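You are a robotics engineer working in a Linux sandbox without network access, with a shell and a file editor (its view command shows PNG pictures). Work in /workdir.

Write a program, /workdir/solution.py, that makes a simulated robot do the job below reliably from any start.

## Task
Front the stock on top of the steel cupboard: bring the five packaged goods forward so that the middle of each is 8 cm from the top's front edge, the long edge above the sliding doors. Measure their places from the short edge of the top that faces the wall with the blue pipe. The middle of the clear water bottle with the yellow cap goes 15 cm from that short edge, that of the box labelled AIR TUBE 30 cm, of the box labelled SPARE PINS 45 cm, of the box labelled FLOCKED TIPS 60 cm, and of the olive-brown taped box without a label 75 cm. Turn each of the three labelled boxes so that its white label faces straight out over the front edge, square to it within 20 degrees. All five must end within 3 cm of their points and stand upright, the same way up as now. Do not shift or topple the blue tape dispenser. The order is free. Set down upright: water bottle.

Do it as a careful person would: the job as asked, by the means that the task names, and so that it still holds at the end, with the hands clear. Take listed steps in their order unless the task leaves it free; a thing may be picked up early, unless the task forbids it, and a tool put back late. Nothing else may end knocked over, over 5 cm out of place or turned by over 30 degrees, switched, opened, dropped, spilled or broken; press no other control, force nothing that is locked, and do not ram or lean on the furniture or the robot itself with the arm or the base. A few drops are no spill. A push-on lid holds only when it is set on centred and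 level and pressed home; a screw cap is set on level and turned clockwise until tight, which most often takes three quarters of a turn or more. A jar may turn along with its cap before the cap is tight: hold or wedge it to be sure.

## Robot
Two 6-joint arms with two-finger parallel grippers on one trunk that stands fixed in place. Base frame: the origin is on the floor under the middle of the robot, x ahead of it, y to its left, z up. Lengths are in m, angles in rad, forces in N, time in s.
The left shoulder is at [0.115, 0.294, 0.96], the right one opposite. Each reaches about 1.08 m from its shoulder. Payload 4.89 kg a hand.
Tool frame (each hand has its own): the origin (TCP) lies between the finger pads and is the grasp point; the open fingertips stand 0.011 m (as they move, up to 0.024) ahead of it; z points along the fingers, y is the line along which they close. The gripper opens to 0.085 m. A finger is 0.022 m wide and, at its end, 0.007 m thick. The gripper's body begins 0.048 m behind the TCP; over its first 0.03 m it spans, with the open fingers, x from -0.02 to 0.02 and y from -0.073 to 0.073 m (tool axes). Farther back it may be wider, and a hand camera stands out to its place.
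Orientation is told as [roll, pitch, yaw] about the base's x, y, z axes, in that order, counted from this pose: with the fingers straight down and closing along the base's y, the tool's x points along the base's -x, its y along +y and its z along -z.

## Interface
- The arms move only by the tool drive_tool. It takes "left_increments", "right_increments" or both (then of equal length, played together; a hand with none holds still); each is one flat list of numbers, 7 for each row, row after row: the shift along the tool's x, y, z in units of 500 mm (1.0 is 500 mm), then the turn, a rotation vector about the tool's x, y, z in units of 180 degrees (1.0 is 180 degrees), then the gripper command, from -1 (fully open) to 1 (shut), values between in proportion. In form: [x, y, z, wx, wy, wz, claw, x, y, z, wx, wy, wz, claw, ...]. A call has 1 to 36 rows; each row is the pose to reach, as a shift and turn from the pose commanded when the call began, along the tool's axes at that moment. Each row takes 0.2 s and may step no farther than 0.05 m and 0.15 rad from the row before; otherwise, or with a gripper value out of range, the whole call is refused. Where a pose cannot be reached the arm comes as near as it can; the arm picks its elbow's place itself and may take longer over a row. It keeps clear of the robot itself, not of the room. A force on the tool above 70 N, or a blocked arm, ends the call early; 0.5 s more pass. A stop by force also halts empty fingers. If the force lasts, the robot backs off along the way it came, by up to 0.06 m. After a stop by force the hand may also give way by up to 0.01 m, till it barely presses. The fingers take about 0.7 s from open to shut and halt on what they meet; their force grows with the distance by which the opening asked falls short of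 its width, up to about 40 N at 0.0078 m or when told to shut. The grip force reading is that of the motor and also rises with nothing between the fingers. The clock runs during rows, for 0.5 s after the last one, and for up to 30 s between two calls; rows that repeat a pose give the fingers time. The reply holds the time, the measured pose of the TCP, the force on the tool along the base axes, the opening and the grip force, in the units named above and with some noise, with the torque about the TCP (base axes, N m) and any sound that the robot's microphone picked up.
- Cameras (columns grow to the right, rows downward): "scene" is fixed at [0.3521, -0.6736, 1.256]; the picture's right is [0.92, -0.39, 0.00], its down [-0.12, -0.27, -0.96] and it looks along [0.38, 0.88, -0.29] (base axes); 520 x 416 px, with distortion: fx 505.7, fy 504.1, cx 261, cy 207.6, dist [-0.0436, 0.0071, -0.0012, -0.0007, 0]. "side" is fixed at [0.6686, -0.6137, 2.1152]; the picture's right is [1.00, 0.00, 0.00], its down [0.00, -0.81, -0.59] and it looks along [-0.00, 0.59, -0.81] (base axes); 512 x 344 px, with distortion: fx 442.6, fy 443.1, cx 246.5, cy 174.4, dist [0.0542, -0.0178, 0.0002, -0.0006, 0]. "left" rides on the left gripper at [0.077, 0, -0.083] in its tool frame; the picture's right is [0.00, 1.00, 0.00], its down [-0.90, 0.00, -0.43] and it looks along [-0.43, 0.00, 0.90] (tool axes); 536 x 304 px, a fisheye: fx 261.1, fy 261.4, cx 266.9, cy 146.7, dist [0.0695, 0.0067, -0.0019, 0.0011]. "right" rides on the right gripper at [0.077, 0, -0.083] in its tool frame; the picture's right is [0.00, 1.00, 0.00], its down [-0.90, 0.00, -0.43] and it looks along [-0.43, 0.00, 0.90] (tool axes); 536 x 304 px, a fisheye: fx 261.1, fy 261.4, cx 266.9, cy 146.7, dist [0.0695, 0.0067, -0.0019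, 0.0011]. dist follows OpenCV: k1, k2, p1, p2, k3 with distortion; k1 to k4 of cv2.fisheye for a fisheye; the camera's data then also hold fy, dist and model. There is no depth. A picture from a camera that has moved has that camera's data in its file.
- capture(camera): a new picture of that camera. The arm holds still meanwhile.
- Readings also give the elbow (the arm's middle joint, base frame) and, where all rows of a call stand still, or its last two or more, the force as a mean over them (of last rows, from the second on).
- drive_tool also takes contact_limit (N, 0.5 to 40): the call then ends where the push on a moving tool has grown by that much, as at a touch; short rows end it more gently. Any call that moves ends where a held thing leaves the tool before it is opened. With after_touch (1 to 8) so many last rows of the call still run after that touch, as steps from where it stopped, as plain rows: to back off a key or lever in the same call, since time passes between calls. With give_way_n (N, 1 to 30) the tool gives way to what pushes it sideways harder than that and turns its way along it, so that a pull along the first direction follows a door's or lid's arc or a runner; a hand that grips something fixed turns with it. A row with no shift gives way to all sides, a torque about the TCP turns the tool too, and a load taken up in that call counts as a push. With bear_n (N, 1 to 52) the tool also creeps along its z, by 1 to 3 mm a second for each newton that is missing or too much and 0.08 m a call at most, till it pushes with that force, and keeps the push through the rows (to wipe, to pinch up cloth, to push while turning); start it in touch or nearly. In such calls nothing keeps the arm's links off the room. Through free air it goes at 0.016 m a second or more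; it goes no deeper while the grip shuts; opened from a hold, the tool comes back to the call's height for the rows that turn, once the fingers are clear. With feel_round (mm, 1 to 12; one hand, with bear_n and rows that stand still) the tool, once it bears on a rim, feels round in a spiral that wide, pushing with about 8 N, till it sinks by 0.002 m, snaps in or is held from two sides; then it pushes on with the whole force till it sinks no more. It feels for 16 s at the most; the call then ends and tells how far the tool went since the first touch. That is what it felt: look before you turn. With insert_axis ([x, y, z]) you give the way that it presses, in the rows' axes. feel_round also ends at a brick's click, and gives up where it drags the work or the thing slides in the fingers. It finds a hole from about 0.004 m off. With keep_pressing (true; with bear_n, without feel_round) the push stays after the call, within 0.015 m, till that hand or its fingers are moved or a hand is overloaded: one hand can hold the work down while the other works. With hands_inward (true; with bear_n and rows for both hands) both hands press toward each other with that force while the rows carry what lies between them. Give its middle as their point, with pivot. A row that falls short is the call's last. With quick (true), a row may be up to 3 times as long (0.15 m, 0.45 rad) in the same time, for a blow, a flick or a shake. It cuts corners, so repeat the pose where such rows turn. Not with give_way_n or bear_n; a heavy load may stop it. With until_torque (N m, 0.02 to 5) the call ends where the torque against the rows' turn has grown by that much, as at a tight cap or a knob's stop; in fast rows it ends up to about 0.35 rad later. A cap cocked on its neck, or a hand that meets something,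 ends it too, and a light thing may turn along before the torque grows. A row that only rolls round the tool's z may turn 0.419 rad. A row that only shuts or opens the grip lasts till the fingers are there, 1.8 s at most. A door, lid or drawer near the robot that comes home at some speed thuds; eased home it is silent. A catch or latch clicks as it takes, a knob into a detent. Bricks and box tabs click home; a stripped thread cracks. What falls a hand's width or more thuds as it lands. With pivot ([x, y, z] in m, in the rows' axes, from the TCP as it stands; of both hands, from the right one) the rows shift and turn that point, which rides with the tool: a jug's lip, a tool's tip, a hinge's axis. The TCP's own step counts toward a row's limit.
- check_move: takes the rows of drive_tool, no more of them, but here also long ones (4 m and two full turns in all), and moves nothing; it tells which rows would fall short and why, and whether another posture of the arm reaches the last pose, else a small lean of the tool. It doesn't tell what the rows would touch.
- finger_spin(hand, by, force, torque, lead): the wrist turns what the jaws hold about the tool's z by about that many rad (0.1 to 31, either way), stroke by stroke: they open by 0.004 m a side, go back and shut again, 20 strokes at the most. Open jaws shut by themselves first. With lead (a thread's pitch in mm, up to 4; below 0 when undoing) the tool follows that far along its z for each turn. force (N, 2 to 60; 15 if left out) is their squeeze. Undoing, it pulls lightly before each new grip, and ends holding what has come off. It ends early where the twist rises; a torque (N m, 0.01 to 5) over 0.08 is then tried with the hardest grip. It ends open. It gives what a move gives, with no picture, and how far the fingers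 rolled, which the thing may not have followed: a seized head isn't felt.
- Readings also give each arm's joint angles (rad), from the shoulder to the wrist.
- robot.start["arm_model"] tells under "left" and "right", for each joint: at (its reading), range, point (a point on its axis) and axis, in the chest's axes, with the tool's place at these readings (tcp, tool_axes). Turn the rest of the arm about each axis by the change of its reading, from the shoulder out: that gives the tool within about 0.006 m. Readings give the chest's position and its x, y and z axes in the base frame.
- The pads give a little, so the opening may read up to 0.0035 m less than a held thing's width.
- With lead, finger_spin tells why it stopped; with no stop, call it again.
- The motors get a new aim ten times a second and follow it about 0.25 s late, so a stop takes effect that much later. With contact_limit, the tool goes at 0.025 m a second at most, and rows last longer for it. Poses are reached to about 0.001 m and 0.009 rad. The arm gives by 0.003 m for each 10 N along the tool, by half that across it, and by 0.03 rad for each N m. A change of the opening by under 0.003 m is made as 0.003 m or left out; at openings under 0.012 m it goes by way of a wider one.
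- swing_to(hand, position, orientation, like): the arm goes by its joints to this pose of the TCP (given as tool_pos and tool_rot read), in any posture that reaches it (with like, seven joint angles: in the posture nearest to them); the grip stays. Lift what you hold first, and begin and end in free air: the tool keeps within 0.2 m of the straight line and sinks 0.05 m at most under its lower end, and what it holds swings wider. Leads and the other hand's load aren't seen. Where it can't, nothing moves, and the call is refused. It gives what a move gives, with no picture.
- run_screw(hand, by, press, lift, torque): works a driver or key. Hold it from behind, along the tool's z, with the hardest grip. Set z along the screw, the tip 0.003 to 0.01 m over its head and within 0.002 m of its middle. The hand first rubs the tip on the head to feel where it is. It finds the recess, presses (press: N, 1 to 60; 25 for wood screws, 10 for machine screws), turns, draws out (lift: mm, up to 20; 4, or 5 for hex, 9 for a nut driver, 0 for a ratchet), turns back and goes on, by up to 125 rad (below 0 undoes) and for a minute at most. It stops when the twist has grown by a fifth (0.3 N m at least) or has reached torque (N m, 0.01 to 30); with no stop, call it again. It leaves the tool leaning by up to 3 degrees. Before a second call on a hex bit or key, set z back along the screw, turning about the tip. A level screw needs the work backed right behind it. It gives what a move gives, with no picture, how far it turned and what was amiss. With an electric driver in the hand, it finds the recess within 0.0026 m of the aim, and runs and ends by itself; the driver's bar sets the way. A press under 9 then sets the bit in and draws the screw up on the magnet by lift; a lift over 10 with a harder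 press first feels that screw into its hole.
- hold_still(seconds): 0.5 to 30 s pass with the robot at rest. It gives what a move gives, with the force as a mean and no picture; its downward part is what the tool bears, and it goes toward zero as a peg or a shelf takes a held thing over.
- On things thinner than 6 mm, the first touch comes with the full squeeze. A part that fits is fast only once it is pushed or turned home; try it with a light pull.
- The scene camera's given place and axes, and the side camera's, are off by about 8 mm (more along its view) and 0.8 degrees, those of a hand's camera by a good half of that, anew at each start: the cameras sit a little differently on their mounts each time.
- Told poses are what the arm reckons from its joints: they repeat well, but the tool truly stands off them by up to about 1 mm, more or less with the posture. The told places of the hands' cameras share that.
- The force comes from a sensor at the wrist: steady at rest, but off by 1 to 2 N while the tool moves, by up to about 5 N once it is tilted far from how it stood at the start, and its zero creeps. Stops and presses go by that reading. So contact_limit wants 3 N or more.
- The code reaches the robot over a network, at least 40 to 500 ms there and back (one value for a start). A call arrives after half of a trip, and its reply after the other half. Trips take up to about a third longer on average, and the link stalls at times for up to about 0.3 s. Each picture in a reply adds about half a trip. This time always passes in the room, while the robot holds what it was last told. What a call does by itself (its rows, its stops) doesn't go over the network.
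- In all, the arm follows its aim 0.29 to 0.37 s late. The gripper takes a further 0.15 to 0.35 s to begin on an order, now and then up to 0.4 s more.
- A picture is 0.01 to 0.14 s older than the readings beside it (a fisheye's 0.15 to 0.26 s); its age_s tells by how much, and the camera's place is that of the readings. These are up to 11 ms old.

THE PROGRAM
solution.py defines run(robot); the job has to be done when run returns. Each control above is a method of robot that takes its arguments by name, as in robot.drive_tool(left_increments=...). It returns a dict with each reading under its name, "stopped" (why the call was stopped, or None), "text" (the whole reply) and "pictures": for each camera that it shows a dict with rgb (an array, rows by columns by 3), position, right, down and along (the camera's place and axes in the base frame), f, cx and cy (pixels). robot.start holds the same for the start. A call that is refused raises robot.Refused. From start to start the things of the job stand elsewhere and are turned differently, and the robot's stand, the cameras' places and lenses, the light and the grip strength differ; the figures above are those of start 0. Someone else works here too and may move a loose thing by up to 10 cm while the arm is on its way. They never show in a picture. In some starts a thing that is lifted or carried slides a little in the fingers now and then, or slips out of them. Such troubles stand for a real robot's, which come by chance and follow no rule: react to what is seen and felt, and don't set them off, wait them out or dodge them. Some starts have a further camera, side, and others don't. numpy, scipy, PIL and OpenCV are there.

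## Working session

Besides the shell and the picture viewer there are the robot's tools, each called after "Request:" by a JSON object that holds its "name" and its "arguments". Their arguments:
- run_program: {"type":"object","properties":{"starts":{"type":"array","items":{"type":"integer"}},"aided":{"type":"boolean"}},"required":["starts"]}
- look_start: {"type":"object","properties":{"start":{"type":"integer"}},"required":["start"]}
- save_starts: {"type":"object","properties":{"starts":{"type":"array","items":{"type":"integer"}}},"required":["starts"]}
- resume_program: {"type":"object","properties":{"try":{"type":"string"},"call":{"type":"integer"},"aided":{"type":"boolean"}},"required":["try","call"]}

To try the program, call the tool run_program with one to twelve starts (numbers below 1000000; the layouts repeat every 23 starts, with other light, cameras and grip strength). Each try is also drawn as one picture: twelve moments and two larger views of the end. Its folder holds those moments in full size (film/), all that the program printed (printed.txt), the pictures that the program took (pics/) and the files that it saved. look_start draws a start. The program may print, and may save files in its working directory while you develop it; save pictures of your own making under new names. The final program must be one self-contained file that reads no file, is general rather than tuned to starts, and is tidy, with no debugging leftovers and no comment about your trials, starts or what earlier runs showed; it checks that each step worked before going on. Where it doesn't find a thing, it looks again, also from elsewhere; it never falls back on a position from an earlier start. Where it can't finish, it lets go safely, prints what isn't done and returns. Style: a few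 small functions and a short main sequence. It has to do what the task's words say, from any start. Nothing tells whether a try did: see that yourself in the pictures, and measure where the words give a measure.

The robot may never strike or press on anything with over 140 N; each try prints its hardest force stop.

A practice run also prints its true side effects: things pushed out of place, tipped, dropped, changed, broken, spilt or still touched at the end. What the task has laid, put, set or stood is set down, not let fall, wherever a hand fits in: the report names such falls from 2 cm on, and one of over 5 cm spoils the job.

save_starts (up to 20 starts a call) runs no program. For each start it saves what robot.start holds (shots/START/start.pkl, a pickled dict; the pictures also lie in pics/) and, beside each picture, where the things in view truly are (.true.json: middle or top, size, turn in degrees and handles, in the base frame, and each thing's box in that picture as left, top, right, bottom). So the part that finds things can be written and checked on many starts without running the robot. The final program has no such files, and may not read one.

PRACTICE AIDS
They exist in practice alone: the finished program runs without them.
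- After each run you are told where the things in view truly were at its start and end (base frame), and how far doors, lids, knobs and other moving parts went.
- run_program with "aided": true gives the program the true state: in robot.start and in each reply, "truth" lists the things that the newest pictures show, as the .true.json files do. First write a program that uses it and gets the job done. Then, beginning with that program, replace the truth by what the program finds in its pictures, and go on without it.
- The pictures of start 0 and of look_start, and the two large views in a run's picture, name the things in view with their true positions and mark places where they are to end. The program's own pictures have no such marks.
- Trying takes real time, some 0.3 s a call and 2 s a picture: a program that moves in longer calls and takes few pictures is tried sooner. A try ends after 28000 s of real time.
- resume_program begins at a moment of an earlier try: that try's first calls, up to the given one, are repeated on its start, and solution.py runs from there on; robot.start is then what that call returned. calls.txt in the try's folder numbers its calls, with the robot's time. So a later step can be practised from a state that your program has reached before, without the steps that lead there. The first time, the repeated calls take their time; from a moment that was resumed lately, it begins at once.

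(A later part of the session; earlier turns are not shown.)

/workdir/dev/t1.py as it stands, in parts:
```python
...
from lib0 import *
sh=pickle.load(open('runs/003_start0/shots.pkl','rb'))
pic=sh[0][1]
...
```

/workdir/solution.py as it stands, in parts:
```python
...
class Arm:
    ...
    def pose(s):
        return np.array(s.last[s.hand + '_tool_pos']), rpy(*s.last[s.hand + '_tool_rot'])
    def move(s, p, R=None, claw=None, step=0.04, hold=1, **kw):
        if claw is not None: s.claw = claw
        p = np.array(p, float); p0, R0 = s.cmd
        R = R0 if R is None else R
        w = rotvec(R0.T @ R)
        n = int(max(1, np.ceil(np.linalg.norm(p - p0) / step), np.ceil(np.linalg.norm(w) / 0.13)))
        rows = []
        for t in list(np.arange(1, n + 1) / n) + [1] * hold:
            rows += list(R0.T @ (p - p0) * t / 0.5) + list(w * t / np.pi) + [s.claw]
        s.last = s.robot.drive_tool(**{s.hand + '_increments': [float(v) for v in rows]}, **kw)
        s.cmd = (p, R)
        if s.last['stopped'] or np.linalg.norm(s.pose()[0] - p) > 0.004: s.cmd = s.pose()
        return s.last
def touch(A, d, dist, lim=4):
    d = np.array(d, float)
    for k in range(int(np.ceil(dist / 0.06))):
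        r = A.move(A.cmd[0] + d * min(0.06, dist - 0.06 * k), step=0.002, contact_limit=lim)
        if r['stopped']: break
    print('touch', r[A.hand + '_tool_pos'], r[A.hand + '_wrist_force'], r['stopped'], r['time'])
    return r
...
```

View /workdir/dev/m.png

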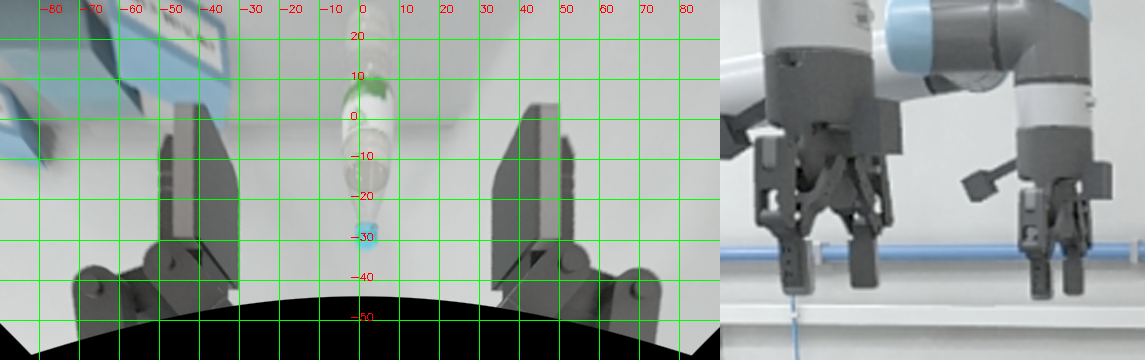

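```bash
cd /workdir; cat > dev/p1_base.py <<'E'
"""Front the stock on top of the steel cupboard.

The hand cameras find the top and the things on it and read the labels. The goods then go
to their places one by one, carried low round the others, with a new look after each move.

A thing's pose is [x, y, z of its foot, yaw of its long axis]; a label lies on its -y side.
A tool state is [x, y, z, yaw, tilt about the base's x, tilt about the base's y].
"""
from dataclasses import dataclass, field, replace
from itertools import permutations, product

import cv2
import numpy as np
from scipy import ndimage
from scipy.optimize import least_squares
from scipy.spatial.transform import Rotation

PLACES = {"water bottle": 0.15, "AIR TUBE": 0.30, "SPARE PINS": 0.45, "FLOCKED TIPS": 0.60,
          "taped box": 0.75}
FROM_FRONT = 0.08
LABELS = {"AIR TUBE": "AIR TUBE 6 MM", "SPARE PINS": "SPARE PINS", "FLOCKED TIPS": "FLOCKED TIPS"}
SIZES = {"water bottle": (0.064, 0.064, 0.216), "labelled box": (0.11, 0.065, 0.06),
         "taped box": (0.11, 0.075, 0.05), "tape dispenser": (0.15, 0.058, 0.072),
         "top": (0.45, 0.90, 0.0), "wall": (0.4, 3.0, 1.5)}
TOP_HEIGHT = 0.90
WALL_GAP = 0.008
CAP_WIDTH = 0.032

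LIFT, HIGH_LIFT = 0.02, 0.095   # carrying heights: round the other things, or over them
STAND_OFF = 0.10                # from where a hand has its last look to where it grips
LEAST_GAP = 0.004
OPEN, SHUT = -1.0, 1.0
SIDES = {"left": 1, "right": -1}
DOWN = np.diag([-1.0, 1.0, -1.0])


class Trouble(Exception):
    """A step did not work; the job goes on from a new look."""


# ---------------------------------------------------------------- things and tool states

@dataclass(eq=False)
class Thing:
    kind: str
    pose: np.ndarray
    name: str = ""
    reading: np.ndarray = field(default_factory=lambda: np.zeros(len(LABELS)))
    facing: float = 0.0     # how much speaks for the label being on the -y side

    @property
    def size(self):
        return np.array(SIZES[self.kind])

    def at(self, pose):
        return replace(self, pose=np.array(pose, float))


def wrap(angle, period=2 * np.pi):
    return (angle + period / 2) % period - period / 2


def turned(vectors, yaw):
    """Vectors (x, y, ...) turned about the upright."""
    v = np.asarray(vectors, float)
    x = np.cos(yaw) * v[..., 0] - np.sin(yaw) * v[..., 1]
    y = np.sin(yaw) * v[..., 0] + np.cos(yaw) * v[..., 1]
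    return np.concatenate([np.stack([x, y], -1),
                           np.broadcast_to(v[..., 2:], x.shape + (v.shape[-1] - 2,))], -1)


def placed(points, pose):
    """Points of a thing's own frame in the base frame."""
    pose = np.asarray(pose)
    return turned(points, pose[..., 3]) + pose[..., :3]


def on_top(top, from_front, from_left, turn=0.0):
    """A pose on the top. The wall with the blue pipe is to the left of who faces the doors."""
    local = [from_front - top.size[0] / 2, top.size[1] / 2 - from_left, 0.0]
    return np.append(placed(local, top.pose), top.pose[3] + turn)


def goal_of(top, thing):
    """The thing's place, turned as the task asks and else as little as will make it square."""
    goal = on_top(top, FROM_FRONT, PLACES[thing.name], -np.pi / 2)
    turn = goal[3] - thing.pose[3]
    goal[3] = thing.pose[3] + {"labelled box": wrap(turn), "taped box": wrap(turn, np.pi),
                               "water bottle": 0.0}[thing.kind]
    return goal


def tool_axes(states):
    states = np.atleast_2d(states)
    tilt = Rotation.from_rotvec(np.c_[states[:, 4:], np.zeros(len(states))])
    return (tilt * Rotation.from_euler("z", states[:, 3:4])).as_matrix() @ DOWN


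def tool_state(position, yaw, tilt, heading=None):
    """The fingers lean by `tilt` toward `heading`, else about the line along which they close."""
    heading = yaw if heading is None else heading
    return np.array([*position, wrap(yaw), tilt * np.sin(heading), -tilt * np.cos(heading)])


def backed(states, distance):
    """States drawn back along the fingers."""
    shift = np.pad(tool_axes(states)[:, :, 2], ((0, 0), (0, 3)))
    return states - distance * shift.reshape(np.shape(states))


def carried(hold, thing, poses):
    """The tool states that keep this hold on the thing while it takes these poses."""
    poses = np.atleast_2d(poses)
    turn = poses[:, 3] - thing.pose[3]
    return np.c_[poses[:, :3] + turned(hold[:3] - thing.pose[:3], turn), hold[3] + turn,
                 turned(hold[4:], turn)]
E
cat > dev/p2_plan.py <<'E'


# ---------------------------------------------------------------- room for the arm

def hand_balls(claw):
    """Balls [x, y, z, radius] in the tool frame that cover the gripper and its camera."""
    pad, tip = (0.0465, 0.011) if claw == OPEN else (0.004, 0.024)
    balls = [(0, 0, -0.105, 0.043), (0, 0, -0.14, 0.043), (0.084, 0, -0.093, 0.023),
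             (0.055, 0, -0.108, 0.014), (-0.046, 0, -0.105, 0.024)]
    for side, across in product((-1, 1), (-1, 1)):
        balls += [(0.007 * across, side * pad, tip - back, 0.005) for back in (0.004, 0.016, 0.028)]
        balls += [(0.007 * across, side * (pad + 0.02), tip - 0.05, 0.011),
                  (0.007 * across, side * 0.058, -0.068, 0.017)]
    return np.array(balls + [(0, side * 0.055, -0.088, 0.02) for side in (-1, 1)])


def arm_balls(hand, states, axes):
    """Middles of balls along the forearm and wrist, and the slack left in the joints."""
    side, fingers = SIDES[hand], axes[:, :, 2]
    shoulder = np.array([0.06, 0.42 * side, 0.96])
    wrist = states[:, :3] - 0.242 * fingers - shoulder
    heading = np.arctan2(wrist[:, 1], wrist[:, 0]) + side * np.arcsin(
        0.134 / np.maximum(np.hypot(wrist[:, 0], wrist[:, 1]), 0.135))
    out, inward = turned([1, 0, 0], heading), turned([0, -side, 0], heading)
    link = side * np.cross(inward, fingers)
    link /= np.linalg.norm(link, axis=1, keepdims=True)
    bend = wrist - 0.1 * link
    end = bend - 0.127 * inward
    span = np.linalg.norm(end, axis=1)
    rise = np.arcsin(end[:, 2] / span) + np.arccos(np.clip(
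        (0.425 ** 2 + span ** 2 - 0.392 ** 2) / (2 * 0.425 * span), -1, 1))
    elbow = 0.425 * (out * np.cos(rise)[:, None] + np.outer(np.sin(rise), [0, 0, 1]))
    middles = [wrist + 0.05 * fingers, wrist, wrist - 0.05 * link, bend - 0.015 * link,
               (bend + end) / 2, end - 0.015 * inward]
    middles += [end + part * (elbow - end) for part in (0.13, 0.26, 0.39, 0.52)]
    roll_slack = 0.95 - np.sum(link * axes[:, :, 0], axis=1)
    return np.stack(middles, 1) + shoulder, np.minimum(2 * (0.812 - span), roll_slack)


def gap(points, radii, solids):
    """For each row of balls, its least distance from these things."""
    least = np.full(len(points), 1.0)
    for solid in solids:
        half = solid.size / 2
        local = np.abs(turned(points - solid.pose[:3] - [0, 0, half[2]], -solid.pose[3]))
        if solid.kind == "water bottle":
            local[..., 0], local[..., 1] = np.hypot(local[..., 0], local[..., 1]), 0.0
        x, y, z = np.moveaxis(local - half, -1, 0)
        outside = np.sqrt(np.maximum(x, 0) ** 2 + np.maximum(y, 0) ** 2 + np.maximum(z, 0) ** 2)
        inside = np.minimum(np.maximum(np.maximum(x, y), z), 0)
        least = np.minimum(least, np.min(outside + inside - radii, axis=1))
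    return least


def arm_room(hand, states, solids, claw=OPEN):
    """For each tool state the room left to these things and to the joints' ends."""
    axes, balls = tool_axes(states), hand_balls(claw)
    arm, slack = arm_balls(hand, states, axes)
    points = np.concatenate([states[:, None, :3] + balls[:, :3] @ axes.transpose(0, 2, 1), arm], 1)
    return np.minimum(slack, gap(points, np.r_[balls[:, 3], [0.054] * arm.shape[1]], solids))


def hold_room(hand, states, solids, claw=OPEN):
    """The same for the whole way in along the fingers."""
    way = np.concatenate([backed(states, back) for back in np.linspace(0, STAND_OFF, 4)])
    return arm_room(hand, way, solids, claw).reshape(4, -1).min(axis=0)


def thing_room(thing, poses, solids):
    """For each pose of the thing the room left round its foot."""
    ring = turned([1.0, 0, 0], np.linspace(0, 2 * np.pi, 40, endpoint=False))
    if thing.kind != "water bottle":
        ring /= np.abs(ring).max(axis=1, keepdims=True)
    return gap(placed(ring * thing.size / 2 + [0, 0, 0.002], poses[:, None]), 0.0, solids)


def obstacles(top, things, but=None):
    wall = on_top(top, top.size[0] + WALL_GAP + SIZES["wall"][0] / 2, top.size[1] / 2)
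    return [Thing("wall", wall - [0, 0, 0.5, 0])] + [t for t in things if t is not but]


# ---------------------------------------------------------------- ways

def length(steps):
    return np.linalg.norm(steps[..., :3], axis=-1) + 0.06 * np.linalg.norm(steps[..., 3:], axis=-1)


def toll(room, wanted, least=LEAST_GAP):
    """The cost of a metre of way: more where it is tight, endless where it is too tight."""
    return np.where(room < least, np.inf, 1 + (wanted / np.maximum(room, 0.002)) ** 2)


def leg_costs(starts, ends, price):
    starts, ends = np.broadcast_arrays(np.atleast_2d(starts), np.atleast_2d(ends))
    lengths = length(ends - starts) + 1e-6
    counts = np.ceil(lengths / 0.015).astype(int) + 1
    leg = np.repeat(np.arange(len(counts)), counts)
    part = np.concatenate([np.linspace(0, 1, count) for count in counts])[:, None]
    return np.bincount(leg, price(starts[leg] + part * (ends - starts)[leg])) * lengths / counts


def route(start, end, vias, price):
    """The cheapest way by up to two of the vias, and its cost."""
    direct = leg_costs(start, end, price)[0]
    detour = length(vias - start) + length(end - vias)
    vias = vias[(detour < min(direct, 1.5 * length(end - start) + 0.4)) & np.isfinite(price(vias))]
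    if direct < 1.5 * length(end - start) or not len(vias):
        return np.array([start, end]), direct
    out, back = leg_costs(start, vias, price), leg_costs(vias, end, price)
    first, second = (a.ravel() for a in np.meshgrid(promising(out, end - vias),
                                                    promising(back, vias - start)))
    costs = out[first] + leg_costs(vias[first], vias[second], price) + back[second]
    best, single = np.argmin(costs), np.argmin(out + back)
    return min([(np.array([start, end]), direct),
                (np.array([start, vias[single], end]), out[single] + back[single] + 0.01),
                (np.array([start, vias[first[best]], vias[second[best]], end]), costs[best] + 0.02)],
               key=lambda way: way[1])


def promising(costs, rest):
    """A spread of the vias that are cheap to get to, and the last ones, which stand apart."""
    order = np.argsort(costs + 1.5 * length(rest))[:max(1, min(48, np.isfinite(costs).sum()))]
    return np.r_[order[::max(1, len(order) // 12)], np.arange(len(costs))[-2:]]


def free_way(hand, start, end, solids, claw=OPEN):
    """A way for an empty hand, wide of everything."""
    def room(states):
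        return arm_room(hand, states, solids, claw)

    spots = list(product((0.4, 0.52, 0.64, 0.76), np.arange(-0.5, 0.71, 0.1), (1.09, 1.22)))
    vias = [[*spot, *state[3:]] for spot in spots for state in (start, end)]
    for state in (start, end):
        vias += [backed(state, 0.06), backed(state, 0.15), state + [0, 0, 0.12, 0, 0, 0]]
    least = min(LEAST_GAP, room(start[None])[0] - 0.002)
    way, cost = route(start, end, np.array(vias), lambda states: toll(room(states), 0.07, least))
    if np.isinf(cost):
        raise Trouble("no free way for the %s hand" % hand)
    return way


# ---------------------------------------------------------------- choosing the next move

@dataclass
class Move:
    hand: str
    thing: Thing
    hold: np.ndarray    # the tool state at which the hand takes the thing
    claw: float         # OPEN: the thing is gripped and carried; SHUT: drawn along by its top
    way: np.ndarray = None
    cost: float = np.inf


def bearing(hand, thing):
    return np.arctan2(thing.pose[1] - 0.42 * SIDES[hand], thing.pose[0] - 0.06)


def grips(hand, thing):
    """A box is gripped across its width, the bottle by its cap."""
    if thing.kind == "water bottle":
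        cap = placed([0, 0, thing.size[2] - 0.012], thing.pose)
        return [tool_state(cap, bearing(hand, thing) + turn, tilt)
                for turn, tilt in product((0, -0.6, 0.6, -1.3, 1.3), (0, 0.3, 0.55, 0.8))]
    return [tool_state(placed([along, 0, thing.size[2] - 0.024 + 0.011 * abs(tilt)], thing.pose),
                       thing.pose[3] + turn, tilt)
            for turn, tilt, along in product((0, np.pi), (0, -0.25, 0.25, -0.5, 0.5, 0.75),
                                             (0, -0.018, 0.018))]


def presses(hand, thing):
    """The shut fingertips on the top of a box, a little behind its middle so that it won't tip."""
    holds = []
    for turn, tilt, roll in product((0, -0.5, 0.5), (0.3, 0.55, 0.8), (0, -0.8, 0.8, -1.5, 1.5)):
        heading = bearing(hand, thing) + turn
        state = tool_state(thing.pose[:3] + [0.01, 0, thing.size[2]], heading + roll, tilt, heading)
        axes = tool_axes(state)[0]
        state[:3] -= axes @ [*(-np.tanh(8 * axes[2, :2]) * [0.011, 0.007]), 0.024]
        holds.append(state)
    return holds


def holds_on(thing, claw):
    kinds = {OPEN: grips, SHUT: presses}
    return [Move(hand, thing, hold, claw) for hand in SIDES for hold in kinds[claw](hand, thing)]


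def hold_costs(move, poses, solids):
    """How awkward the hold is at each of these poses of the thing."""
    states = carried(move.hold, move.thing, poses)
    room = hold_room(move.hand, states, solids, move.claw)
    room[np.abs(states[:, 3]) > np.pi] = -1.0
    lean = np.linalg.norm(move.hold[4:]) + 0.05 * abs(move.hold[3])
    off_middle = np.linalg.norm(move.hold[:2] - move.thing.pose[:2])
    return 0.1 * toll(room, 0.015) + 0.25 * lean + 4 * off_middle


def spots_on(top, step):
    return np.array([on_top(top, from_front, from_left) for from_front, from_left in
                     product(np.arange(0.06, 0.41, step), np.arange(0.06, 0.85, step))])


def with_way(move, target, top, solids):
    """The move with the best way to the target; one over other things is the last choice."""
    thing, lift = move.thing, np.array([0, 0, LIFT if move.claw == OPEN else 0.0, 0])
    start, end = thing.pose + lift, target + lift

    def room(poses):
        return np.minimum(thing_room(thing, poses, solids), arm_room(
            move.hand, carried(move.hold, thing, poses), solids, move.claw))

    vias = [[*spot[:2], start[2], yaw] for spot in spots_on(top, 0.035) for yaw in {start[3], end[3]}]
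    if move.claw == OPEN:
        vias += [pose + [0, 0, HIGH_LIFT, 0] for pose in (thing.pose, target)]
    least = min(LEAST_GAP, room(start[None])[0] - 0.001)
    way, cost = route(start, end, np.array(vias), lambda poses: toll(room(poses), 0.02, least)
                      + 200 * (poses[:, 2] - start[2]))
    return replace(move, way=way, cost=cost)


def best_move(moves, targets, target_costs, top, solids, tries=3):
    """The best of these holds and targets that has a way between them, or None."""
    ranked = []
    for move in moves:
        first = hold_costs(move, move.thing.pose, solids)[0]
        if np.isfinite(first) and len(targets):
            costs = first + hold_costs(move, targets, solids) + target_costs
            costs += 0.5 * length(targets - move.thing.pose)
            ranked += [(costs[k], move, targets[k]) for k in np.argsort(costs)[:2]]
    best = None
    for cost, move, target in sorted(ranked, key=lambda entry: entry[0])[:tries]:
        if np.isfinite(cost) and (best is None or best.cost > 1.5 + cost):
            move = with_way(move, target, top, solids)
            move.cost += cost
            best = move if move.cost < (best.cost if best else np.inf) else best
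    return best


def move_home(top, things, thing):
    """A carry to the thing's place, or a little beside it where that is too tight."""
    solids = obstacles(top, things, thing)
    shifts = np.array([[x, y, 0, 0] for x, y in product((0, -0.012, 0.012), repeat=2)])
    targets = goal_of(top, thing) + shifts
    costs = 0.1 * toll(thing_room(thing, targets, solids), 0.015) + 60 * length(shifts)
    return best_move(holds_on(thing, OPEN), targets, costs, top, solids)


def waiting_costs(top, things, thing, poses):
    """How ill each pose suits a thing that waits: off the others' places, and easy to take home."""
    solids = obstacles(top, things, thing)
    places = [t.at(goal_of(top, t)) for t in things if t is not thing and t.name in PLACES]
    costs = 0.1 * toll(thing_room(thing, poses, places) - 0.03, 0.02)
    free, easiest = np.isfinite(costs), np.full(len(poses), np.inf)
    for move in holds_on(thing, OPEN):
        if free.any() and np.isfinite(hold_costs(move, goal_of(top, thing), solids[:1])[0]):
            easiest[free] = np.minimum(easiest[free], hold_costs(move, poses[free], solids))
    return costs + easiest


def move_aside(top, things, thing):
    """A carry, or else a draw, to a good place to wait."""
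    solids = obstacles(top, things, thing)
    spots = spots_on(top, 0.03)
    spots[:, 3] = thing.pose[3]
    spots = spots[length(spots - thing.pose) > 0.03]
    spots = spots[thing_room(thing, spots, solids) > 0.015]
    costs = waiting_costs(top, things, thing, spots)
    costs += 0.1 * toll(thing_room(thing, spots, solids), 0.03)
    good = np.argsort(costs + 0.5 * length(spots - thing.pose))[:min(60, np.isfinite(costs).sum())]
    for claw in (OPEN,) if thing.kind == "water bottle" else (OPEN, SHUT):
        move = best_move(holds_on(thing, claw), spots[good], costs[good], top, solids, tries=8)
        if move:
            return move


def is_home(top, thing, within=0.019):
    miss = goal_of(top, thing) - thing.pose
    return np.hypot(*miss[:2]) < within and (thing.kind != "labelled box" or abs(miss[3]) < 0.18)


def next_move(top, things):
    """Take a thing home if any can go; else shift one that is in the way or out of reach."""
    goods = [t for t in things if t.name in PLACES]
    waiting = [t for t in goods if not is_home(top, t)]
    homeward = [m for m in (move_home(top, things, t) for t in waiting) if m]
    best = min(homeward, key=lambda move: move.cost, default=None)
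    if best and best.way[:, 2].max() < top.pose[2] + 2 * LIFT:
        return best
    ill_placed = [t for t in waiting if np.isinf(waiting_costs(top, things, t, t.pose[None])[0])]
    aside = [m for m in (move_aside(top, things, t) for t in ill_placed) if m]
    return min(aside + homeward, key=lambda move: move.cost, default=None)
E
cat > dev/layouts.py <<'E'
import json,glob,numpy as np
def truth_of(s):
    T={}
    for k in (s,s+23):
        for f in glob.glob(f'shots/{k}/pics/*.true.json'):
            for t in json.load(open(f))['things']: T[t['name']]=t
    if 'stock cupboard top' not in T: T['stock cupboard top']={'top':[0.816,0.2,0.9]}
    return T
NAMES={'water bottle':('water bottle','water bottle'),'box of air tube':('labelled box','AIR TUBE'),'box of spare pins':('labelled box','SPARE PINS'),'box of flocked tips':('labelled box','FLOCKED TIPS'),'small taped box':('taped box','taped box'),'tape dispenser':('tape dispenser','tape dispenser')}
def world_of(T,Thing):
    top=Thing('top',np.array([*T['stock cupboard top']['top'],0.0]))
    things=[]
    for n,(kind,name) in NAMES.items():
        if n not in T: continue
        t=T[n]; things.append(Thing(kind,np.array([*t['centre'][:2],0.9,np.radians(t['yaw']-(90 if kind=='taped box' else 0))]),name))
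    return top,things
E
cat > dev/t_plan.py <<'E'
import sys,time
sys.path.insert(0,'dev')
exec(open('dev/p1_base.py').read()+open('dev/p2_plan.py').read())
from layouts import *
def sim(top,things,verbose=True):
    log=[];t0=time.time()
    for k in range(14):
        if all(is_home(top,t) for t in things if t.name in PLACES): return True,log,time.time()-t0
        m=next_move(top,things)
        if m is None: return False,log,time.time()-t0
        sol=obstacles(top,things,m.thing)
        r=hold_room(m.hand,m.hold[None],sol,m.claw)[0]
        end=m.way[-1].copy(); end[2]=0.9
        r2=hold_room(m.hand,carried(m.hold,m.thing,end),sol,m.claw)[0]
        sv=tool_state([0.55,0.2,1.24],0,0.25)
        try: free_way(m.hand,sv,backed(m.hold,STAND_OFF),obstacles(top,things),m.claw); f=''
        except Trouble: f='!NOWAY'
        m.thing.pose=end
        try: free_way(m.hand,backed(carried(m.hold,m.thing,end)[0],0),sv,obstacles(top,things),m.claw) if 0 else None
        except Trouble: f+='!NOBACK'
        log.append('%s:%s%s%s%s%s t%.1f r%d/%d c%.1f'%(m.thing.name[:3],m.hand[0],'' if m.claw==OPEN else ' DRAG','' if is_home(top,m.thing) else ' aside',' HIGH' if m.way[:,2].max()>0.95 else '',f,np.linalg.norm(m.hold[4:]),r*1000,r2*1000,m.cost))
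    return False,log,time.time()-t0
if __name__=='__main__':
    for s in range(23):
        top,things=world_of(truth_of(s),Thing)
        ok,log,t=sim(top,things); print(s,ok,'%.0fs'%t,' | '.join(log),flush=True)
E
python3 dev/t_plan.py
```

```text
0 False 4s SPA:l t0.0 r35/118 c0.5 | wat:l t0.3 r77/235 c0.9 | AIR:l t0.0 r32/46 c0.9 | tap:l t0.2 r37/24 c1.6
1 True 5s wat:l t0.0 r186/164 c0.5 | SPA:l t0.0 r78/84 c0.6 | AIR:l t0.0 r10/40 c1.0 | tap:l DRAG aside t0.6 r22/32 c1.3 | tap:l t0.0 r50/48 c0.9 | FLO:r DRAG aside t0.6 r18/57 c5.8 | FLO:l t0.0 r35/56 c0.8
2 True 3s wat:l t0.0 r99/221 c0.6 | FLO:l t0.0 r30/171 c0.7 | SPA:l t0.0 r41/70 c0.8 | AIR:l t0.0 r26/46 c1.0 | tap:l DRAG aside t0.3 r31/101 c0.9 | tap:l t0.0 r77/62 c1.0
3 True 3s SPA:l t0.0 r68/153 c0.6 | AIR:l t0.0 r36/46 c0.7 | wat:l t0.3 r94/138 c0.8 | FLO:l t0.0 r13/81 c1.0 | tap:l DRAG aside t0.6 r30/80 c1.0 | tap:l t0.0 r50/62 c1.3
4 False 4s SPA:l t0.0 r38/40 c0.6 | FLO:r t0.2 r50/82 c0.9 | wat:l t0.6 r61/228 c1.1 | tap:l t0.0 r39/48 c1.3
5 True 3s FLO:r t0.0 r53/151 c0.6 | SPA:l t0.0 r41/70 c0.7 | wat:l t0.3 r149/235 c0.8 | AIR:l t0.0 r20/46 c1.1 | tap:l DRAG aside t0.6 r32/68 c1.1 | tap:l t0.0 r49/62 c1.2
6 True 2s AIR:l t0.0 r107/97 c0.6 | wat:l t0.3 r147/138 c0.8 | SPA:l t0.0 r72/46 c0.8 | FLO:r t0.2 r33/73 c1.0 | tap:l DRAG aside t0.6 r16/96 c1.2 | tap:l t0.0 r49/62 c1.0
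7 True 3s wat:l t0.0 r119/214 c0.5 | FLO:l t0.0 r101/39 c0.5 | SPA:l t0.0 r41/70 c0.7 | AIR:l t0.0 r15/46 c0.9 | tap:l DRAG aside t0.6 r13/70 c1.5 | tap:l HIGH t0.2 r35/39 c6.7
8 True 4s wat:l t0.0 r61/227 c0.5 | FLO:l t0.2 r29/173 c0.8 | SPA:l t0.0 r18/70 c0.8 | AIR:l DRAG aside t0.3 r44/27 c1.0 | AIR:l t0.0 r36/46 c1.0 | tap:l DRAG aside t0.6 r24/47 c1.2 | tap:l t0.0 r58/62 c1.1
9 True 4s FLO:l t0.0 r133/198 c0.5 | wat:l t0.0 r47/263 c0.6 | AIR:l t0.0 r21/41 c1.0 | SPA:l t0.2 r6/25 c2.6 | tap:r DRAG aside t0.6 r21/45 c1.2 | tap:r t0.0 r54/62 c0.8
10 True 3s AIR:l t0.0 r67/92 c0.5 | SPA:l t0.0 r29/46 c0.6 | wat:l t0.3 r74/138 c0.8 | FLO:r t0.2 r36/73 c1.0 | tap:l t0.5 r8/23 c1.9
11 True 3s wat:l t0.0 r152/230 c0.5 | FLO:l t0.0 r46/189 c0.7 | SPA:l t0.0 r48/70 c0.7 | AIR:l t0.0 r16/46 c1.1 | tap:l DRAG aside t0.6 r40/44 c1.1 | tap:l t0.0 r45/62 c0.8
12 True 3s FLO:l t0.0 r48/194 c0.7 | AIR:l t0.0 r72/152 c0.8 | wat:l t0.6 r39/137 c1.1 | SPA:l t0.2 r14/25 c1.3 | tap:l DRAG aside t0.3 r25/66 c0.9 | tap:l t0.0 r46/62 c1.2
13 True 2s wat:l t0.0 r183/208 c0.5 | FLO:l t0.0 r18/137 c0.7 | SPA:l t0.0 r42/70 c0.8 | AIR:l t0.0 r21/46 c0.9 | tap:l DRAG aside t0.6 r22/79 c1.1 | tap:l t0.0 r50/62 c1.3
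14 True 3s SPA:l t0.0 r57/133 c0.5 | FLO:r t0.0 r72/70 c0.7 | AIR:l t0.0 r35/46 c0.8 | wat:l t0.6 r30/138 c1.2 | tap:l DRAG aside t0.6 r28/67 c1.1 | tap:l t0.0 r46/62 c1.0
15 True 3s wat:l t0.0 r166/234 c0.5 | FLO:l t0.0 r41/96 c0.7 | tap:l t0.2 r47/39 c0.9 | AIR:l t0.0 r17/48 c1.1 | SPA:l t0.2 r19/25 c1.3
16 True 3s SPA:l t0.0 r52/183 c0.7 | FLO:l t0.0 r33/70 c0.7 | wat:l t0.6 r25/234 c1.2 | tap:l t0.5 r17/17 c1.4 | AIR:l t0.2 r10/25 c1.6
17 True 3s wat:l t0.0 r247/283 c0.4 | FLO:l t0.0 r116/54 c0.6 | tap:l t0.0 r54/62 c0.9 | AIR:l t0.2 r10/46 c1.6 | SPA:l t0.2 r9/25 c1.7
18 True 2s SPA:l t0.0 r98/127 c0.5 | FLO:l t0.0 r34/70 c0.7 | AIR:l t0.0 r90/46 c0.8 | wat:l t0.3 r15/138 c1.1 | tap:r DRAG aside t0.6 r19/46 c1.3 | tap:l t0.0 r54/62 c1.0
19 True 3s SPA:l t0.0 r67/196 c0.6 | FLO:r t0.0 r51/70 c0.7 | wat:l t0.3 r139/237 c0.8 | AIR:l t0.0 r22/46 c1.0 | tap:l DRAG aside t0.3 r23/100 c1.0 | tap:l t0.0 r53/62 c0.9
20 True 2s FLO:l t0.0 r122/126 c0.6 | wat:l t0.0 r68/263 c0.6 | SPA:l t0.0 r47/70 c0.7 | tap:l t0.5 r32/17 c1.3 | AIR:l t0.5 r15/27 c1.6
21 False 5s wat:l t0.0 r153/177 c0.5 | FLO:r t0.0 r129/86 c0.6 | AIR:l t0.0 r11/47 c0.9 | tap:l t0.0 r73/62 c1.1
22 True 4s FLO:l t0.0 r77/79 c0.5 | wat:l t0.0 r152/249 c0.5 | SPA:l t0.0 r44/70 c0.6 | AIR:l t0.2 r5/25 c2.3 | tap:l DRAG aside t0.8 r16/47 c2.3 | tap:l t0.0 r53/62 c0.9
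```

```bash
cd /workdir; python3 - <<'E'
s=open('dev/p2_plan.py').read()
s=s.replace("goal_of(top, thing), solids[:1])[0]):","goal_of(top, thing), places)[0]):")
open('dev/p2_plan.py','w').write(s)
E
cat > dev/t_rand.py <<'E'
import sys
sys.path.insert(0,'dev')
exec(open('dev/t_plan.py').read().split("if __name__")[0])
def rand_world(seed,anyyaw=False):
    rng=np.random.default_rng(seed)
    top=Thing('top',np.array([rng.choice([0.766,0.816]),rng.choice([0.15,0.2,0.25]),0.9,0]))
    spec=[('water bottle','water bottle',(0.05,0.32),None),('labelled box','AIR TUBE',(0.07,0.45),-125),('labelled box','SPARE PINS',(0.25,0.56),-55),('labelled box','FLOCKED TIPS',(0.45,0.78),-120),('taped box','taped box',(0.3,0.72),-90),('tape dispenser','tape dispenser',(0.6,0.86),None)]
    things=[]
    for kind,name,(a,b),yaw in spec:
        for k in range(1000):
            if anyyaw and kind!='tape dispenser': a,b=0.06,0.84
            p=on_top(top,rng.uniform(0.06 if kind!='tape dispenser' else 0.22,0.425),rng.uniform(a,b),rng.uniform(-np.pi,np.pi) if yaw is None or anyyaw else np.radians(yaw))
            t=Thing(kind,p,name); sol=obstacles(top,things)
            if thing_room(t,p[None],sol[:1])[0]>0 and thing_room(t,p[None],sol[1:])[0]>0.012: break
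        things.append(t)
    return top,things
if __name__=='__main__':
    a,b,anyyaw=int(sys.argv[1]),int(sys.argv[2]),int(sys.argv[3]); n=0;hi=0;mv=0
    for s in range(a,b):
        top,things=rand_world(s,anyyaw); ok,log,t=sim(top,things); n+=ok; hi+=any('HIGH' in l for l in log); mv+=len(log)
        if not ok or any('!' in l for l in log) or len(log)>8: print(s,ok,'%.0fs'%t,' | '.join(log),[(t.name[:3],t.pose.round(3).tolist()) for t in things if t.name not in PLACES or not is_home(top,t)],top.pose[:2],flush=True)
    print(n,'of',b-a,'high',hi,'moves',mv/(b-a))
E
export OMP_NUM_THREADS=1 OPENBLAS_NUM_THREADS=1; (python3 dev/t_plan.py | grep -E "False|HIGH|!|^(0|4|21) " ; python3 dev/t_rand.py 0 40 1) > dev/o1.txt & python3 dev/t_rand.py 0 80 0; wait; cat dev/o1.txt
```

```text
6 False 3s wat:l t0.0 r143/203 c0.5 | SPA:l t0.0 r83/92 c0.5 | AIR:l t0.0 r29/46 c0.9 | FLO:l t0.0 r112/15 c1.0 [('tap', [0.903, 0.02, 0.9, -1.571]), ('tap', [0.771, -0.004, 0.9, 2.198])] [0.766 0.2  ]
44 False 3s wat:l t0.0 r122/191 c0.4 | tap:l t0.0 r26/43 c0.6 | AIR:l t0.0 r39/40 c0.6 | SPA:l t0.2 r31/25 c1.0 [('FLO', [0.942, -0.147, 0.9, -2.094]), ('tap', [0.829, -0.142, 0.9, -1.863])] [0.816 0.15 ]
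78 of 80 high 18 moves 5.475
0 True 13s SPA:l t0.0 r35/118 c0.5 | wat:l t0.3 r77/235 c0.9 | AIR:l t0.0 r32/46 c0.9 | tap:l t0.2 r37/24 c1.6 | FLO:r aside t0.7 r5/100 c2.9 | FLO:r HIGH t0.0 r51/56 c7.7
4 True 5s SPA:l t0.0 r38/40 c0.6 | FLO:r t0.2 r50/82 c0.9 | wat:l t0.6 r61/228 c1.1 | tap:l t0.0 r39/48 c1.3 | AIR:l aside t0.8 r4/37 c2.7 | AIR:l t0.0 r19/40 c0.9
7 True 5s wat:l t0.0 r119/214 c0.5 | FLO:l t0.0 r101/39 c0.5 | SPA:l t0.0 r41/70 c0.7 | AIR:l t0.0 r15/46 c0.9 | tap:l DRAG aside t0.6 r13/70 c1.5 | tap:l HIGH t0.2 r35/39 c6.7
21 True 6s wat:l t0.0 r153/177 c0.5 | FLO:r t0.0 r129/86 c0.6 | AIR:l t0.0 r11/47 c0.9 | tap:l t0.0 r73/62 c1.1 | SPA:l aside t0.8 r6/38 c3.6 | SPA:l t0.0 r36/46 c1.2
18 False 3s AIR:l t0.0 r41/132 c0.8 | SPA:l t0.0 r44/70 c0.9 | wat:l t0.3 r59/138 c0.9 | tap:r t0.5 r31/71 c1.3 [('FLO', [0.975, -0.15, 0.9, -2.982]), ('tap', [0.863, -0.125, 0.9, 1.165])] [0.816 0.2  ]
39 of 40 high 10 moves 5.725
```

```bash
cd /workdir; python3 - <<'E'
s=open('dev/p2_plan.py').read()
a=s.index("    for claw in (OPEN,) if thing.kind"); b=s.index("def is_home")
s=s[:a]+'''    moves = [best_move(holds_on(thing, claw), spots[good], costs[good] + extra, top, solids, tries=8)
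             for claw, extra in ((OPEN, 0.0), (SHUT, 0.4)) if claw == OPEN or thing.kind != "water bottle"]
    return min(filter(None, moves), key=lambda move: move.cost, default=None)


'''+s[b:]
open('dev/p2_plan.py','w').write(s)
E
cat > dev/p4_act.py <<'E'


# ---------------------------------------------------------------- the arms

def spaced(way, step):
    """The way in steps of at most this length, with a short rest at each of its corners."""
    points = []
    for start, end in zip(way, way[1:]):
        size = max(np.linalg.norm((end - start)[:3]) / step,
                   np.linalg.norm((end - start)[3:]) / min(0.12, 4 * step))
        points += [*np.linspace(start, end, int(size) + 2)[1:], end]
    return np.array(points)


class Arm:
    def __init__(self, robot, hand):
        self.robot, self.hand, self.claw = robot, hand, OPEN
        self.rest = tool_state([0.3, 0.48 * SIDES[hand], 1.26], 0.0, 0.0)
        self.read(robot.start)

    def read(self, reply):
        self.width = reply[self.hand + "_grip_width"]
        self.axes = Rotation.from_euler("xyz", reply[self.hand + "_tool_rot"]).as_matrix() @ DOWN
        tilt = Rotation.align_vectors(self.axes[:, 2], DOWN[:, 2])[0]
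        level = tilt.inv().as_matrix() @ self.axes @ DOWN
        self.state = np.array([*reply[self.hand + "_tool_pos"],
                               np.arctan2(level[1, 0], level[0, 0]), *tilt.as_rotvec()[:2]])

    def drive(self, states, **options):
        """One call through these states; returns why it was stopped, if it was."""
        shifts = (states[:, :3] - self.state[:3]) @ self.axes / 0.5
        turns = Rotation.from_matrix(self.axes.T @ tool_axes(states)).as_rotvec() / np.pi
        rows = np.c_[shifts, turns, np.full(len(states), self.claw)].round(6)
        try:
            reply = self.robot.drive_tool(**{self.hand + "_increments": rows.ravel().tolist()}, **options)
        except self.robot.Refused as refusal:
            raise Trouble("a move was refused: %s" % refusal)
        self.read(reply)
        return reply["stopped"]

    def follow(self, states, **options):
        for part in np.array_split(states, -(-len(states) // 24)):
            stopped = self.drive(part, **options)
            if stopped or length(self.state - part[-1]) > 0.012:
                raise Trouble("the %s hand did not get there: %s" % (self.hand, stopped or "it fell short"))

    def travel(self, state, solids):
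        if length(state - self.state) > 0.002:
            self.follow(spaced(free_way(self.hand, self.state, state, solids, self.claw), 0.04))

    def feel_to(self, state, force):
        """Go slowly toward the state; tells whether the hand met something."""
        states = spaced([self.state, state], 0.0025)
        return any(self.drive(part, contact_limit=force)
                   for part in np.array_split(states, -(-len(states) // 36)))

    def set_claw(self, claw):
        if claw != self.claw:
            self.claw = claw
            self.drive(self.state[None])


def grip_and_carry(arm, move):
    """Grip the thing, carry it along its way and set it down, there or wherever the carry ends."""
    thing = move.thing
    width = CAP_WIDTH if thing.kind == "water bottle" else thing.size[1]
    arm.follow(spaced([arm.state, backed(move.hold, 0.05)], 0.03))
    if arm.feel_to(move.hold, 6):
        raise Trouble("the fingers met something on their way to the " + thing.name)
    try:
        arm.set_claw(SHUT)
        for way, step in (([thing.pose, move.way[0]], 0.01), (move.way, 0.022)):
            if abs(arm.width - width) > 0.007:
                raise Trouble("the %s is not in the grip" % thing.name)
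            arm.follow(carried(move.hold, thing, spaced(way, step)))
    finally:
        if arm.width > width / 2:
            arm.feel_to(np.r_[arm.state[:2], move.hold[2] - 0.008, arm.state[3:]], 4)
        arm.set_claw(OPEN)


def draw_along(arm, move):
    """Press lightly on the top of the box and slide it along its way."""
    arm.set_claw(SHUT)
    arm.follow(spaced([arm.state, move.hold + [0, 0, 0.015, 0, 0, 0]], 0.03))
    touched = arm.feel_to(move.hold - [0, 0, 0.01, 0, 0, 0], 4)
    if not touched or abs(arm.state[2] - move.hold[2]) > 0.01:
        raise Trouble("the fingertips did not find the top of the " + move.thing.name)
    for start, end in zip(move.way, move.way[1:]):
        way = [arm.state, arm.state + np.r_[(end - start)[:2], np.zeros(4)]]
        arm.follow(spaced([way[0]] * 2 + way[1:], 0.008), bear_n=7,
                   insert_axis=(arm.axes.T @ [0, 0, -1.0]).tolist())


def draw_back(arm):
    arm.follow(spaced([arm.state, backed(arm.state, STAND_OFF)], 0.025))
    arm.set_claw(OPEN)
E
cat > dev/aided_main.py <<'E'

import pickle, time
NAMES={'water bottle':('water bottle','water bottle'),'box of air tube':('labelled box','AIR TUBE'),'box of spare pins':('labelled box','SPARE PINS'),'box of flocked tips':('labelled box','FLOCKED TIPS'),'small taped box':('taped box','taped box'),'tape dispenser':('tape dispenser','tape dispenser')}
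class Spy:
    def __init__(s, robot): s.r=robot; s.start=robot.start; s.Refused=robot.Refused; s.shots=[]; s.T={}; s.note(robot.start); s.tag=''
    def note(s, r):
        for t in r.get('truth') or []:
            o=s.T.get(t['name'])
            if o and 'centre' in t and (np.linalg.norm(np.subtract(t['centre'],o['centre']))>0.004 or t['tilt']>3) and t['name']!='lid': print('   truth:',t['name'],o['centre'],o['yaw'],'->',t['centre'],t['yaw'],'tilt',t['tilt'])
            s.T[t['name']]=t
    def drive_tool(s, **k):
        r=s.r.drive_tool(**k); h='left' if 'left_increments' in k else 'right'
        rows=k[h+'_increments']
        if r['stopped'] or rows[6]>0: print('   %.1f'%r['time'],h[0],len(rows)//7,r[h+'_tool_pos'],'w',r[h+'_grip_width'],r[h+'_grip_force'],'F',r[h+'_wrist_force'],(r['stopped'] or '')[:150],[l for l in r['text'].split('\n') if 'sound' in l or 'heard' in l])
        s.note(r); return r
    def capture(s, camera):
        r=s.r.capture(camera=camera); s.note(r)
        s.shots.append(dict(cam=camera,pic=r['pictures'][camera],truth=dict(s.T),tag=s.tag,time=r['time'])); return r
def world(T):
    top=Thing('top',np.array([*T['stock cupboard top']['top'],0.0])); things=[]
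    for n,(kind,name) in NAMES.items():
        t=T[n]; things.append(Thing(kind,np.array([*t['centre'][:2],0.9,np.radians(t['yaw']-(90 if kind=='taped box' else 0))]),name))
    return top,things
FIRST={'right':[([0.55,-0.25,1.23],0.5,0.2),([0.68,-0.12,1.23],1.5,0.0),([0.55,0.1,1.23],-0.4,0.25),([0.68,0.0,1.23],-1.4,0.0)],
       'left':[([0.62,0.64,1.23],-0.5,0.1),([0.7,0.4,1.23],-1.5,0.0),([0.55,0.28,1.23],0,0.25),([0.68,0.25,1.23],1.4,0.0),([0.55,-0.05,1.23],0.5,0.25)]}
def run(robot):
    robot=Spy(robot); t0=time.time()
    arms={h:Arm(robot,h) for h in SIDES}
    try:
        for a in arms.values(): a.follow(spaced([a.state,np.r_[a.state[:2],1.26,a.state[3:]],a.rest],0.04))
        robot.tag='first'
        for h in FIRST:
            for v in FIRST[h]:
                arms[h].follow(spaced([arms[h].state,tool_state(*v)],0.04)); robot.capture(h)
            if h=='right': arms[h].follow(spaced([arms[h].state,arms[h].rest],0.04))
        arm=arms['left']
        for k in range(12):
            top,things=world(robot.T)
            move=next_move(top,things)
            if move is None: break
            print(k,move.hand,move.thing.name,move.claw,move.hold.round(3),move.way.round(3).tolist(),'real %.0f'%(time.time()-t0))
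            solids=obstacles(top,things)
            try:
                if arm.hand!=move.hand: arm.travel(arm.rest,solids); arm=arms[move.hand]
                arm.travel(backed(move.hold,STAND_OFF),solids)
                robot.tag='pre '+move.thing.name; robot.capture(arm.hand)
                _,now=world(robot.T)
                if any(length(a.pose-b.pose)>0.003 for a,b in zip(now,things)): print('MOVED'); continue
                try: (grip_and_carry if move.claw==OPEN else draw_along)(arm,move)
                finally: draw_back(arm)
            except Trouble as e: print('TROUBLE',e)
            robot.tag='post '+move.thing.name; robot.capture(arm.hand)
            top,things=world(robot.T)
            robot.tag='survey'
            p=on_top(top,0.0,0.4 if arm.hand=='left' else 0.6)
            arm.travel(tool_state([*p[:2],1.23],0,0.25),obstacles(top,things)); robot.capture(arm.hand)
        arm.travel(arm.rest,obstacles(top,things))
        for t in things:
            if t.name in PLACES: print(t.name,(t.pose-goal_of(top,t)).round(3))
    finally:
        pickle.dump(robot.shots,open('shots.pkl','wb')); print('real',time.time()-t0)
E
cat dev/p1_base.py dev/p2_plan.py dev/p4_act.py dev/aided_main.py > solution.py
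```

```text
(no output)
```

Request:
{"name": "run_program", "arguments": {"starts": [0,1], "aided": true}}

```text
start 0: the program crashed; ended at 9 s after 4 calls; force stops 0; side effects: none; picture: runs/005_start0/film.png
truly, at the start (base frame, m): water bottle middle [0.885, 0.555, 1.006], turned -63.0 degrees; stock cupboard top top [0.766, 0.25, 0.9], turned -90.0 degrees; box of air tube middle [0.868, 0.324, 0.93], turned -125.0 degrees; box of spare pins middle [0.71, 0.251, 0.93], turned -55.0 degrees; box of flocked tips middle [0.943, -0.018, 0.93], turned -119.0 degrees; small taped box middle [0.884, 0.19, 0.925], turned 0.0 degrees; tape dispenser middle [0.773, 0.037, 0.936], turned -142.0 degrees
truly, at the end (base frame, m): water bottle middle [0.885, 0.555, 1.006], turned -63.0 degrees; stock cupboard top top [0.766, 0.25, 0.9], turned -90.0 degrees; box of air tube middle [0.868, 0.324, 0.93], turned -125.0 degrees; box of spare pins middle [0.71, 0.251, 0.93], turned -55.0 degrees; box of flocked tips middle [0.943, -0.018, 0.93], turned -119.0 degrees; small taped box middle [0.884, 0.19, 0.925], turned 0.0 degrees; tape dispenser middle [0.773, 0.037, 0.936], turned -142.0 degrees
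real 14.312386989593506
Traceback (most recent call last):
  File "solution.py", line 536, in run
    arms[h].follow(spaced([arms[h].state,tool_state(*v)],0.04)); robot.capture(h)
                                                                 ~~~~~~~~~~~~~^^^
  File "solution.py", line 520, in capture
    s.shots.append(dict(cam=camera,pic=r['pictures'][camera],truth=dict(s.T),tag=s.tag,time=r['time'])); return r
                                                                                            ~^^^^^^^^
KeyError: 'time'

start 1: the program crashed; ended at 10 s after 4 calls; force stops 0; side effects: none; picture: runs/005_start1/film.png
truly, at the start (base frame, m): water bottle middle [0.628, 0.364, 1.006], turned -70.0 degrees; stock cupboard top top [0.816, 0.15, 0.9], turned -90.0 degrees; box of air tube middle [0.828, 0.403, 0.93], turned -125.0 degrees; box of spare pins middle [0.806, 0.157, 0.93], turned -55.0 degrees; box of flocked tips middle [0.994, -0.073, 0.93], turned -120.0 degrees; small taped box middle [0.998, 0.118, 0.925], turned 0.0 degrees; tape dispenser middle [0.887, -0.105, 0.936], turned -92.0 degrees; lid middle [0.628, 0.364, 1.11], turned -70.0 degrees
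truly, at the end (base frame, m): water bottle middle [0.628, 0.364, 1.006], turned -70.0 degrees; box of air tube middle [0.828, 0.403, 0.93], turned -125.0 degrees; box of spare pins middle [0.806, 0.157, 0.93], turned -55.0 degrees; box of flocked tips middle [0.994, -0.073, 0.93], turned -120.0 degrees; small taped box middle [0.998, 0.118, 0.925], turned 0.0 degrees; tape dispenser middle [0.887, -0.105, 0.936], turned -92.0 degrees; lid middle [0.628, 0.364, 1.11], turned -70.0 degrees
real 14.550266742706299
Traceback (most recent call last):
  File "solution.py", line 536, in run
    arms[h].follow(spaced([arms[h].state,tool_state(*v)],0.04)); robot.capture(h)
                                                                 ~~~~~~~~~~~~~^^^
  File "solution.py", line 520, in capture
    s.shots.append(dict(cam=camera,pic=r['pictures'][camera],truth=dict(s.T),tag=s.tag,time=r['time'])); return r
                                                                                            ~^^^^^^^^
KeyError: 'time'
```

```bash
cd /workdir; for R in $(ls -d runs/* | tail -2); do echo $R; cut -c1-200 $R/printed.txt; done
```

```text
runs/005_start0
real 14.312386989593506
Traceback (most recent call last):
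  File "solution.py", line 536, in run
    arms[h].follow(spaced([arms[h].state,tool_state(*v)],0.04)); robot.capture(h)
                                                                 ~~~~~~~~~~~~~^^^
  File "solution.py", line 520, in capture
    s.shots.append(dict(cam=camera,pic=r['pictures'][camera],truth=dict(s.T),tag=s.tag,time=r['time'])); return r
                                                                                            ~^^^^^^^^
KeyError: 'time'
runs/005_start1
real 14.550266742706299
Traceback (most recent call last):
  File "solution.py", line 536, in run
    arms[h].follow(spaced([arms[h].state,tool_state(*v)],0.04)); robot.capture(h)
                                                                 ~~~~~~~~~~~~~^^^
  File "solution.py", line 520, in capture
    s.shots.append(dict(cam=camera,pic=r['pictures'][camera],truth=dict(s.T),tag=s.tag,time=r['time'])); return r
                                                                                            ~^^^^^^^^
KeyError: 'time'
```

```bash
cd /workdir; sed -i "s/,time=r\['time'\]//" dev/aided_main.py; cat dev/p1_base.py dev/p2_plan.py dev/p4_act.py dev/aided_main.py > solution.py
```

```text
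(no output)
```

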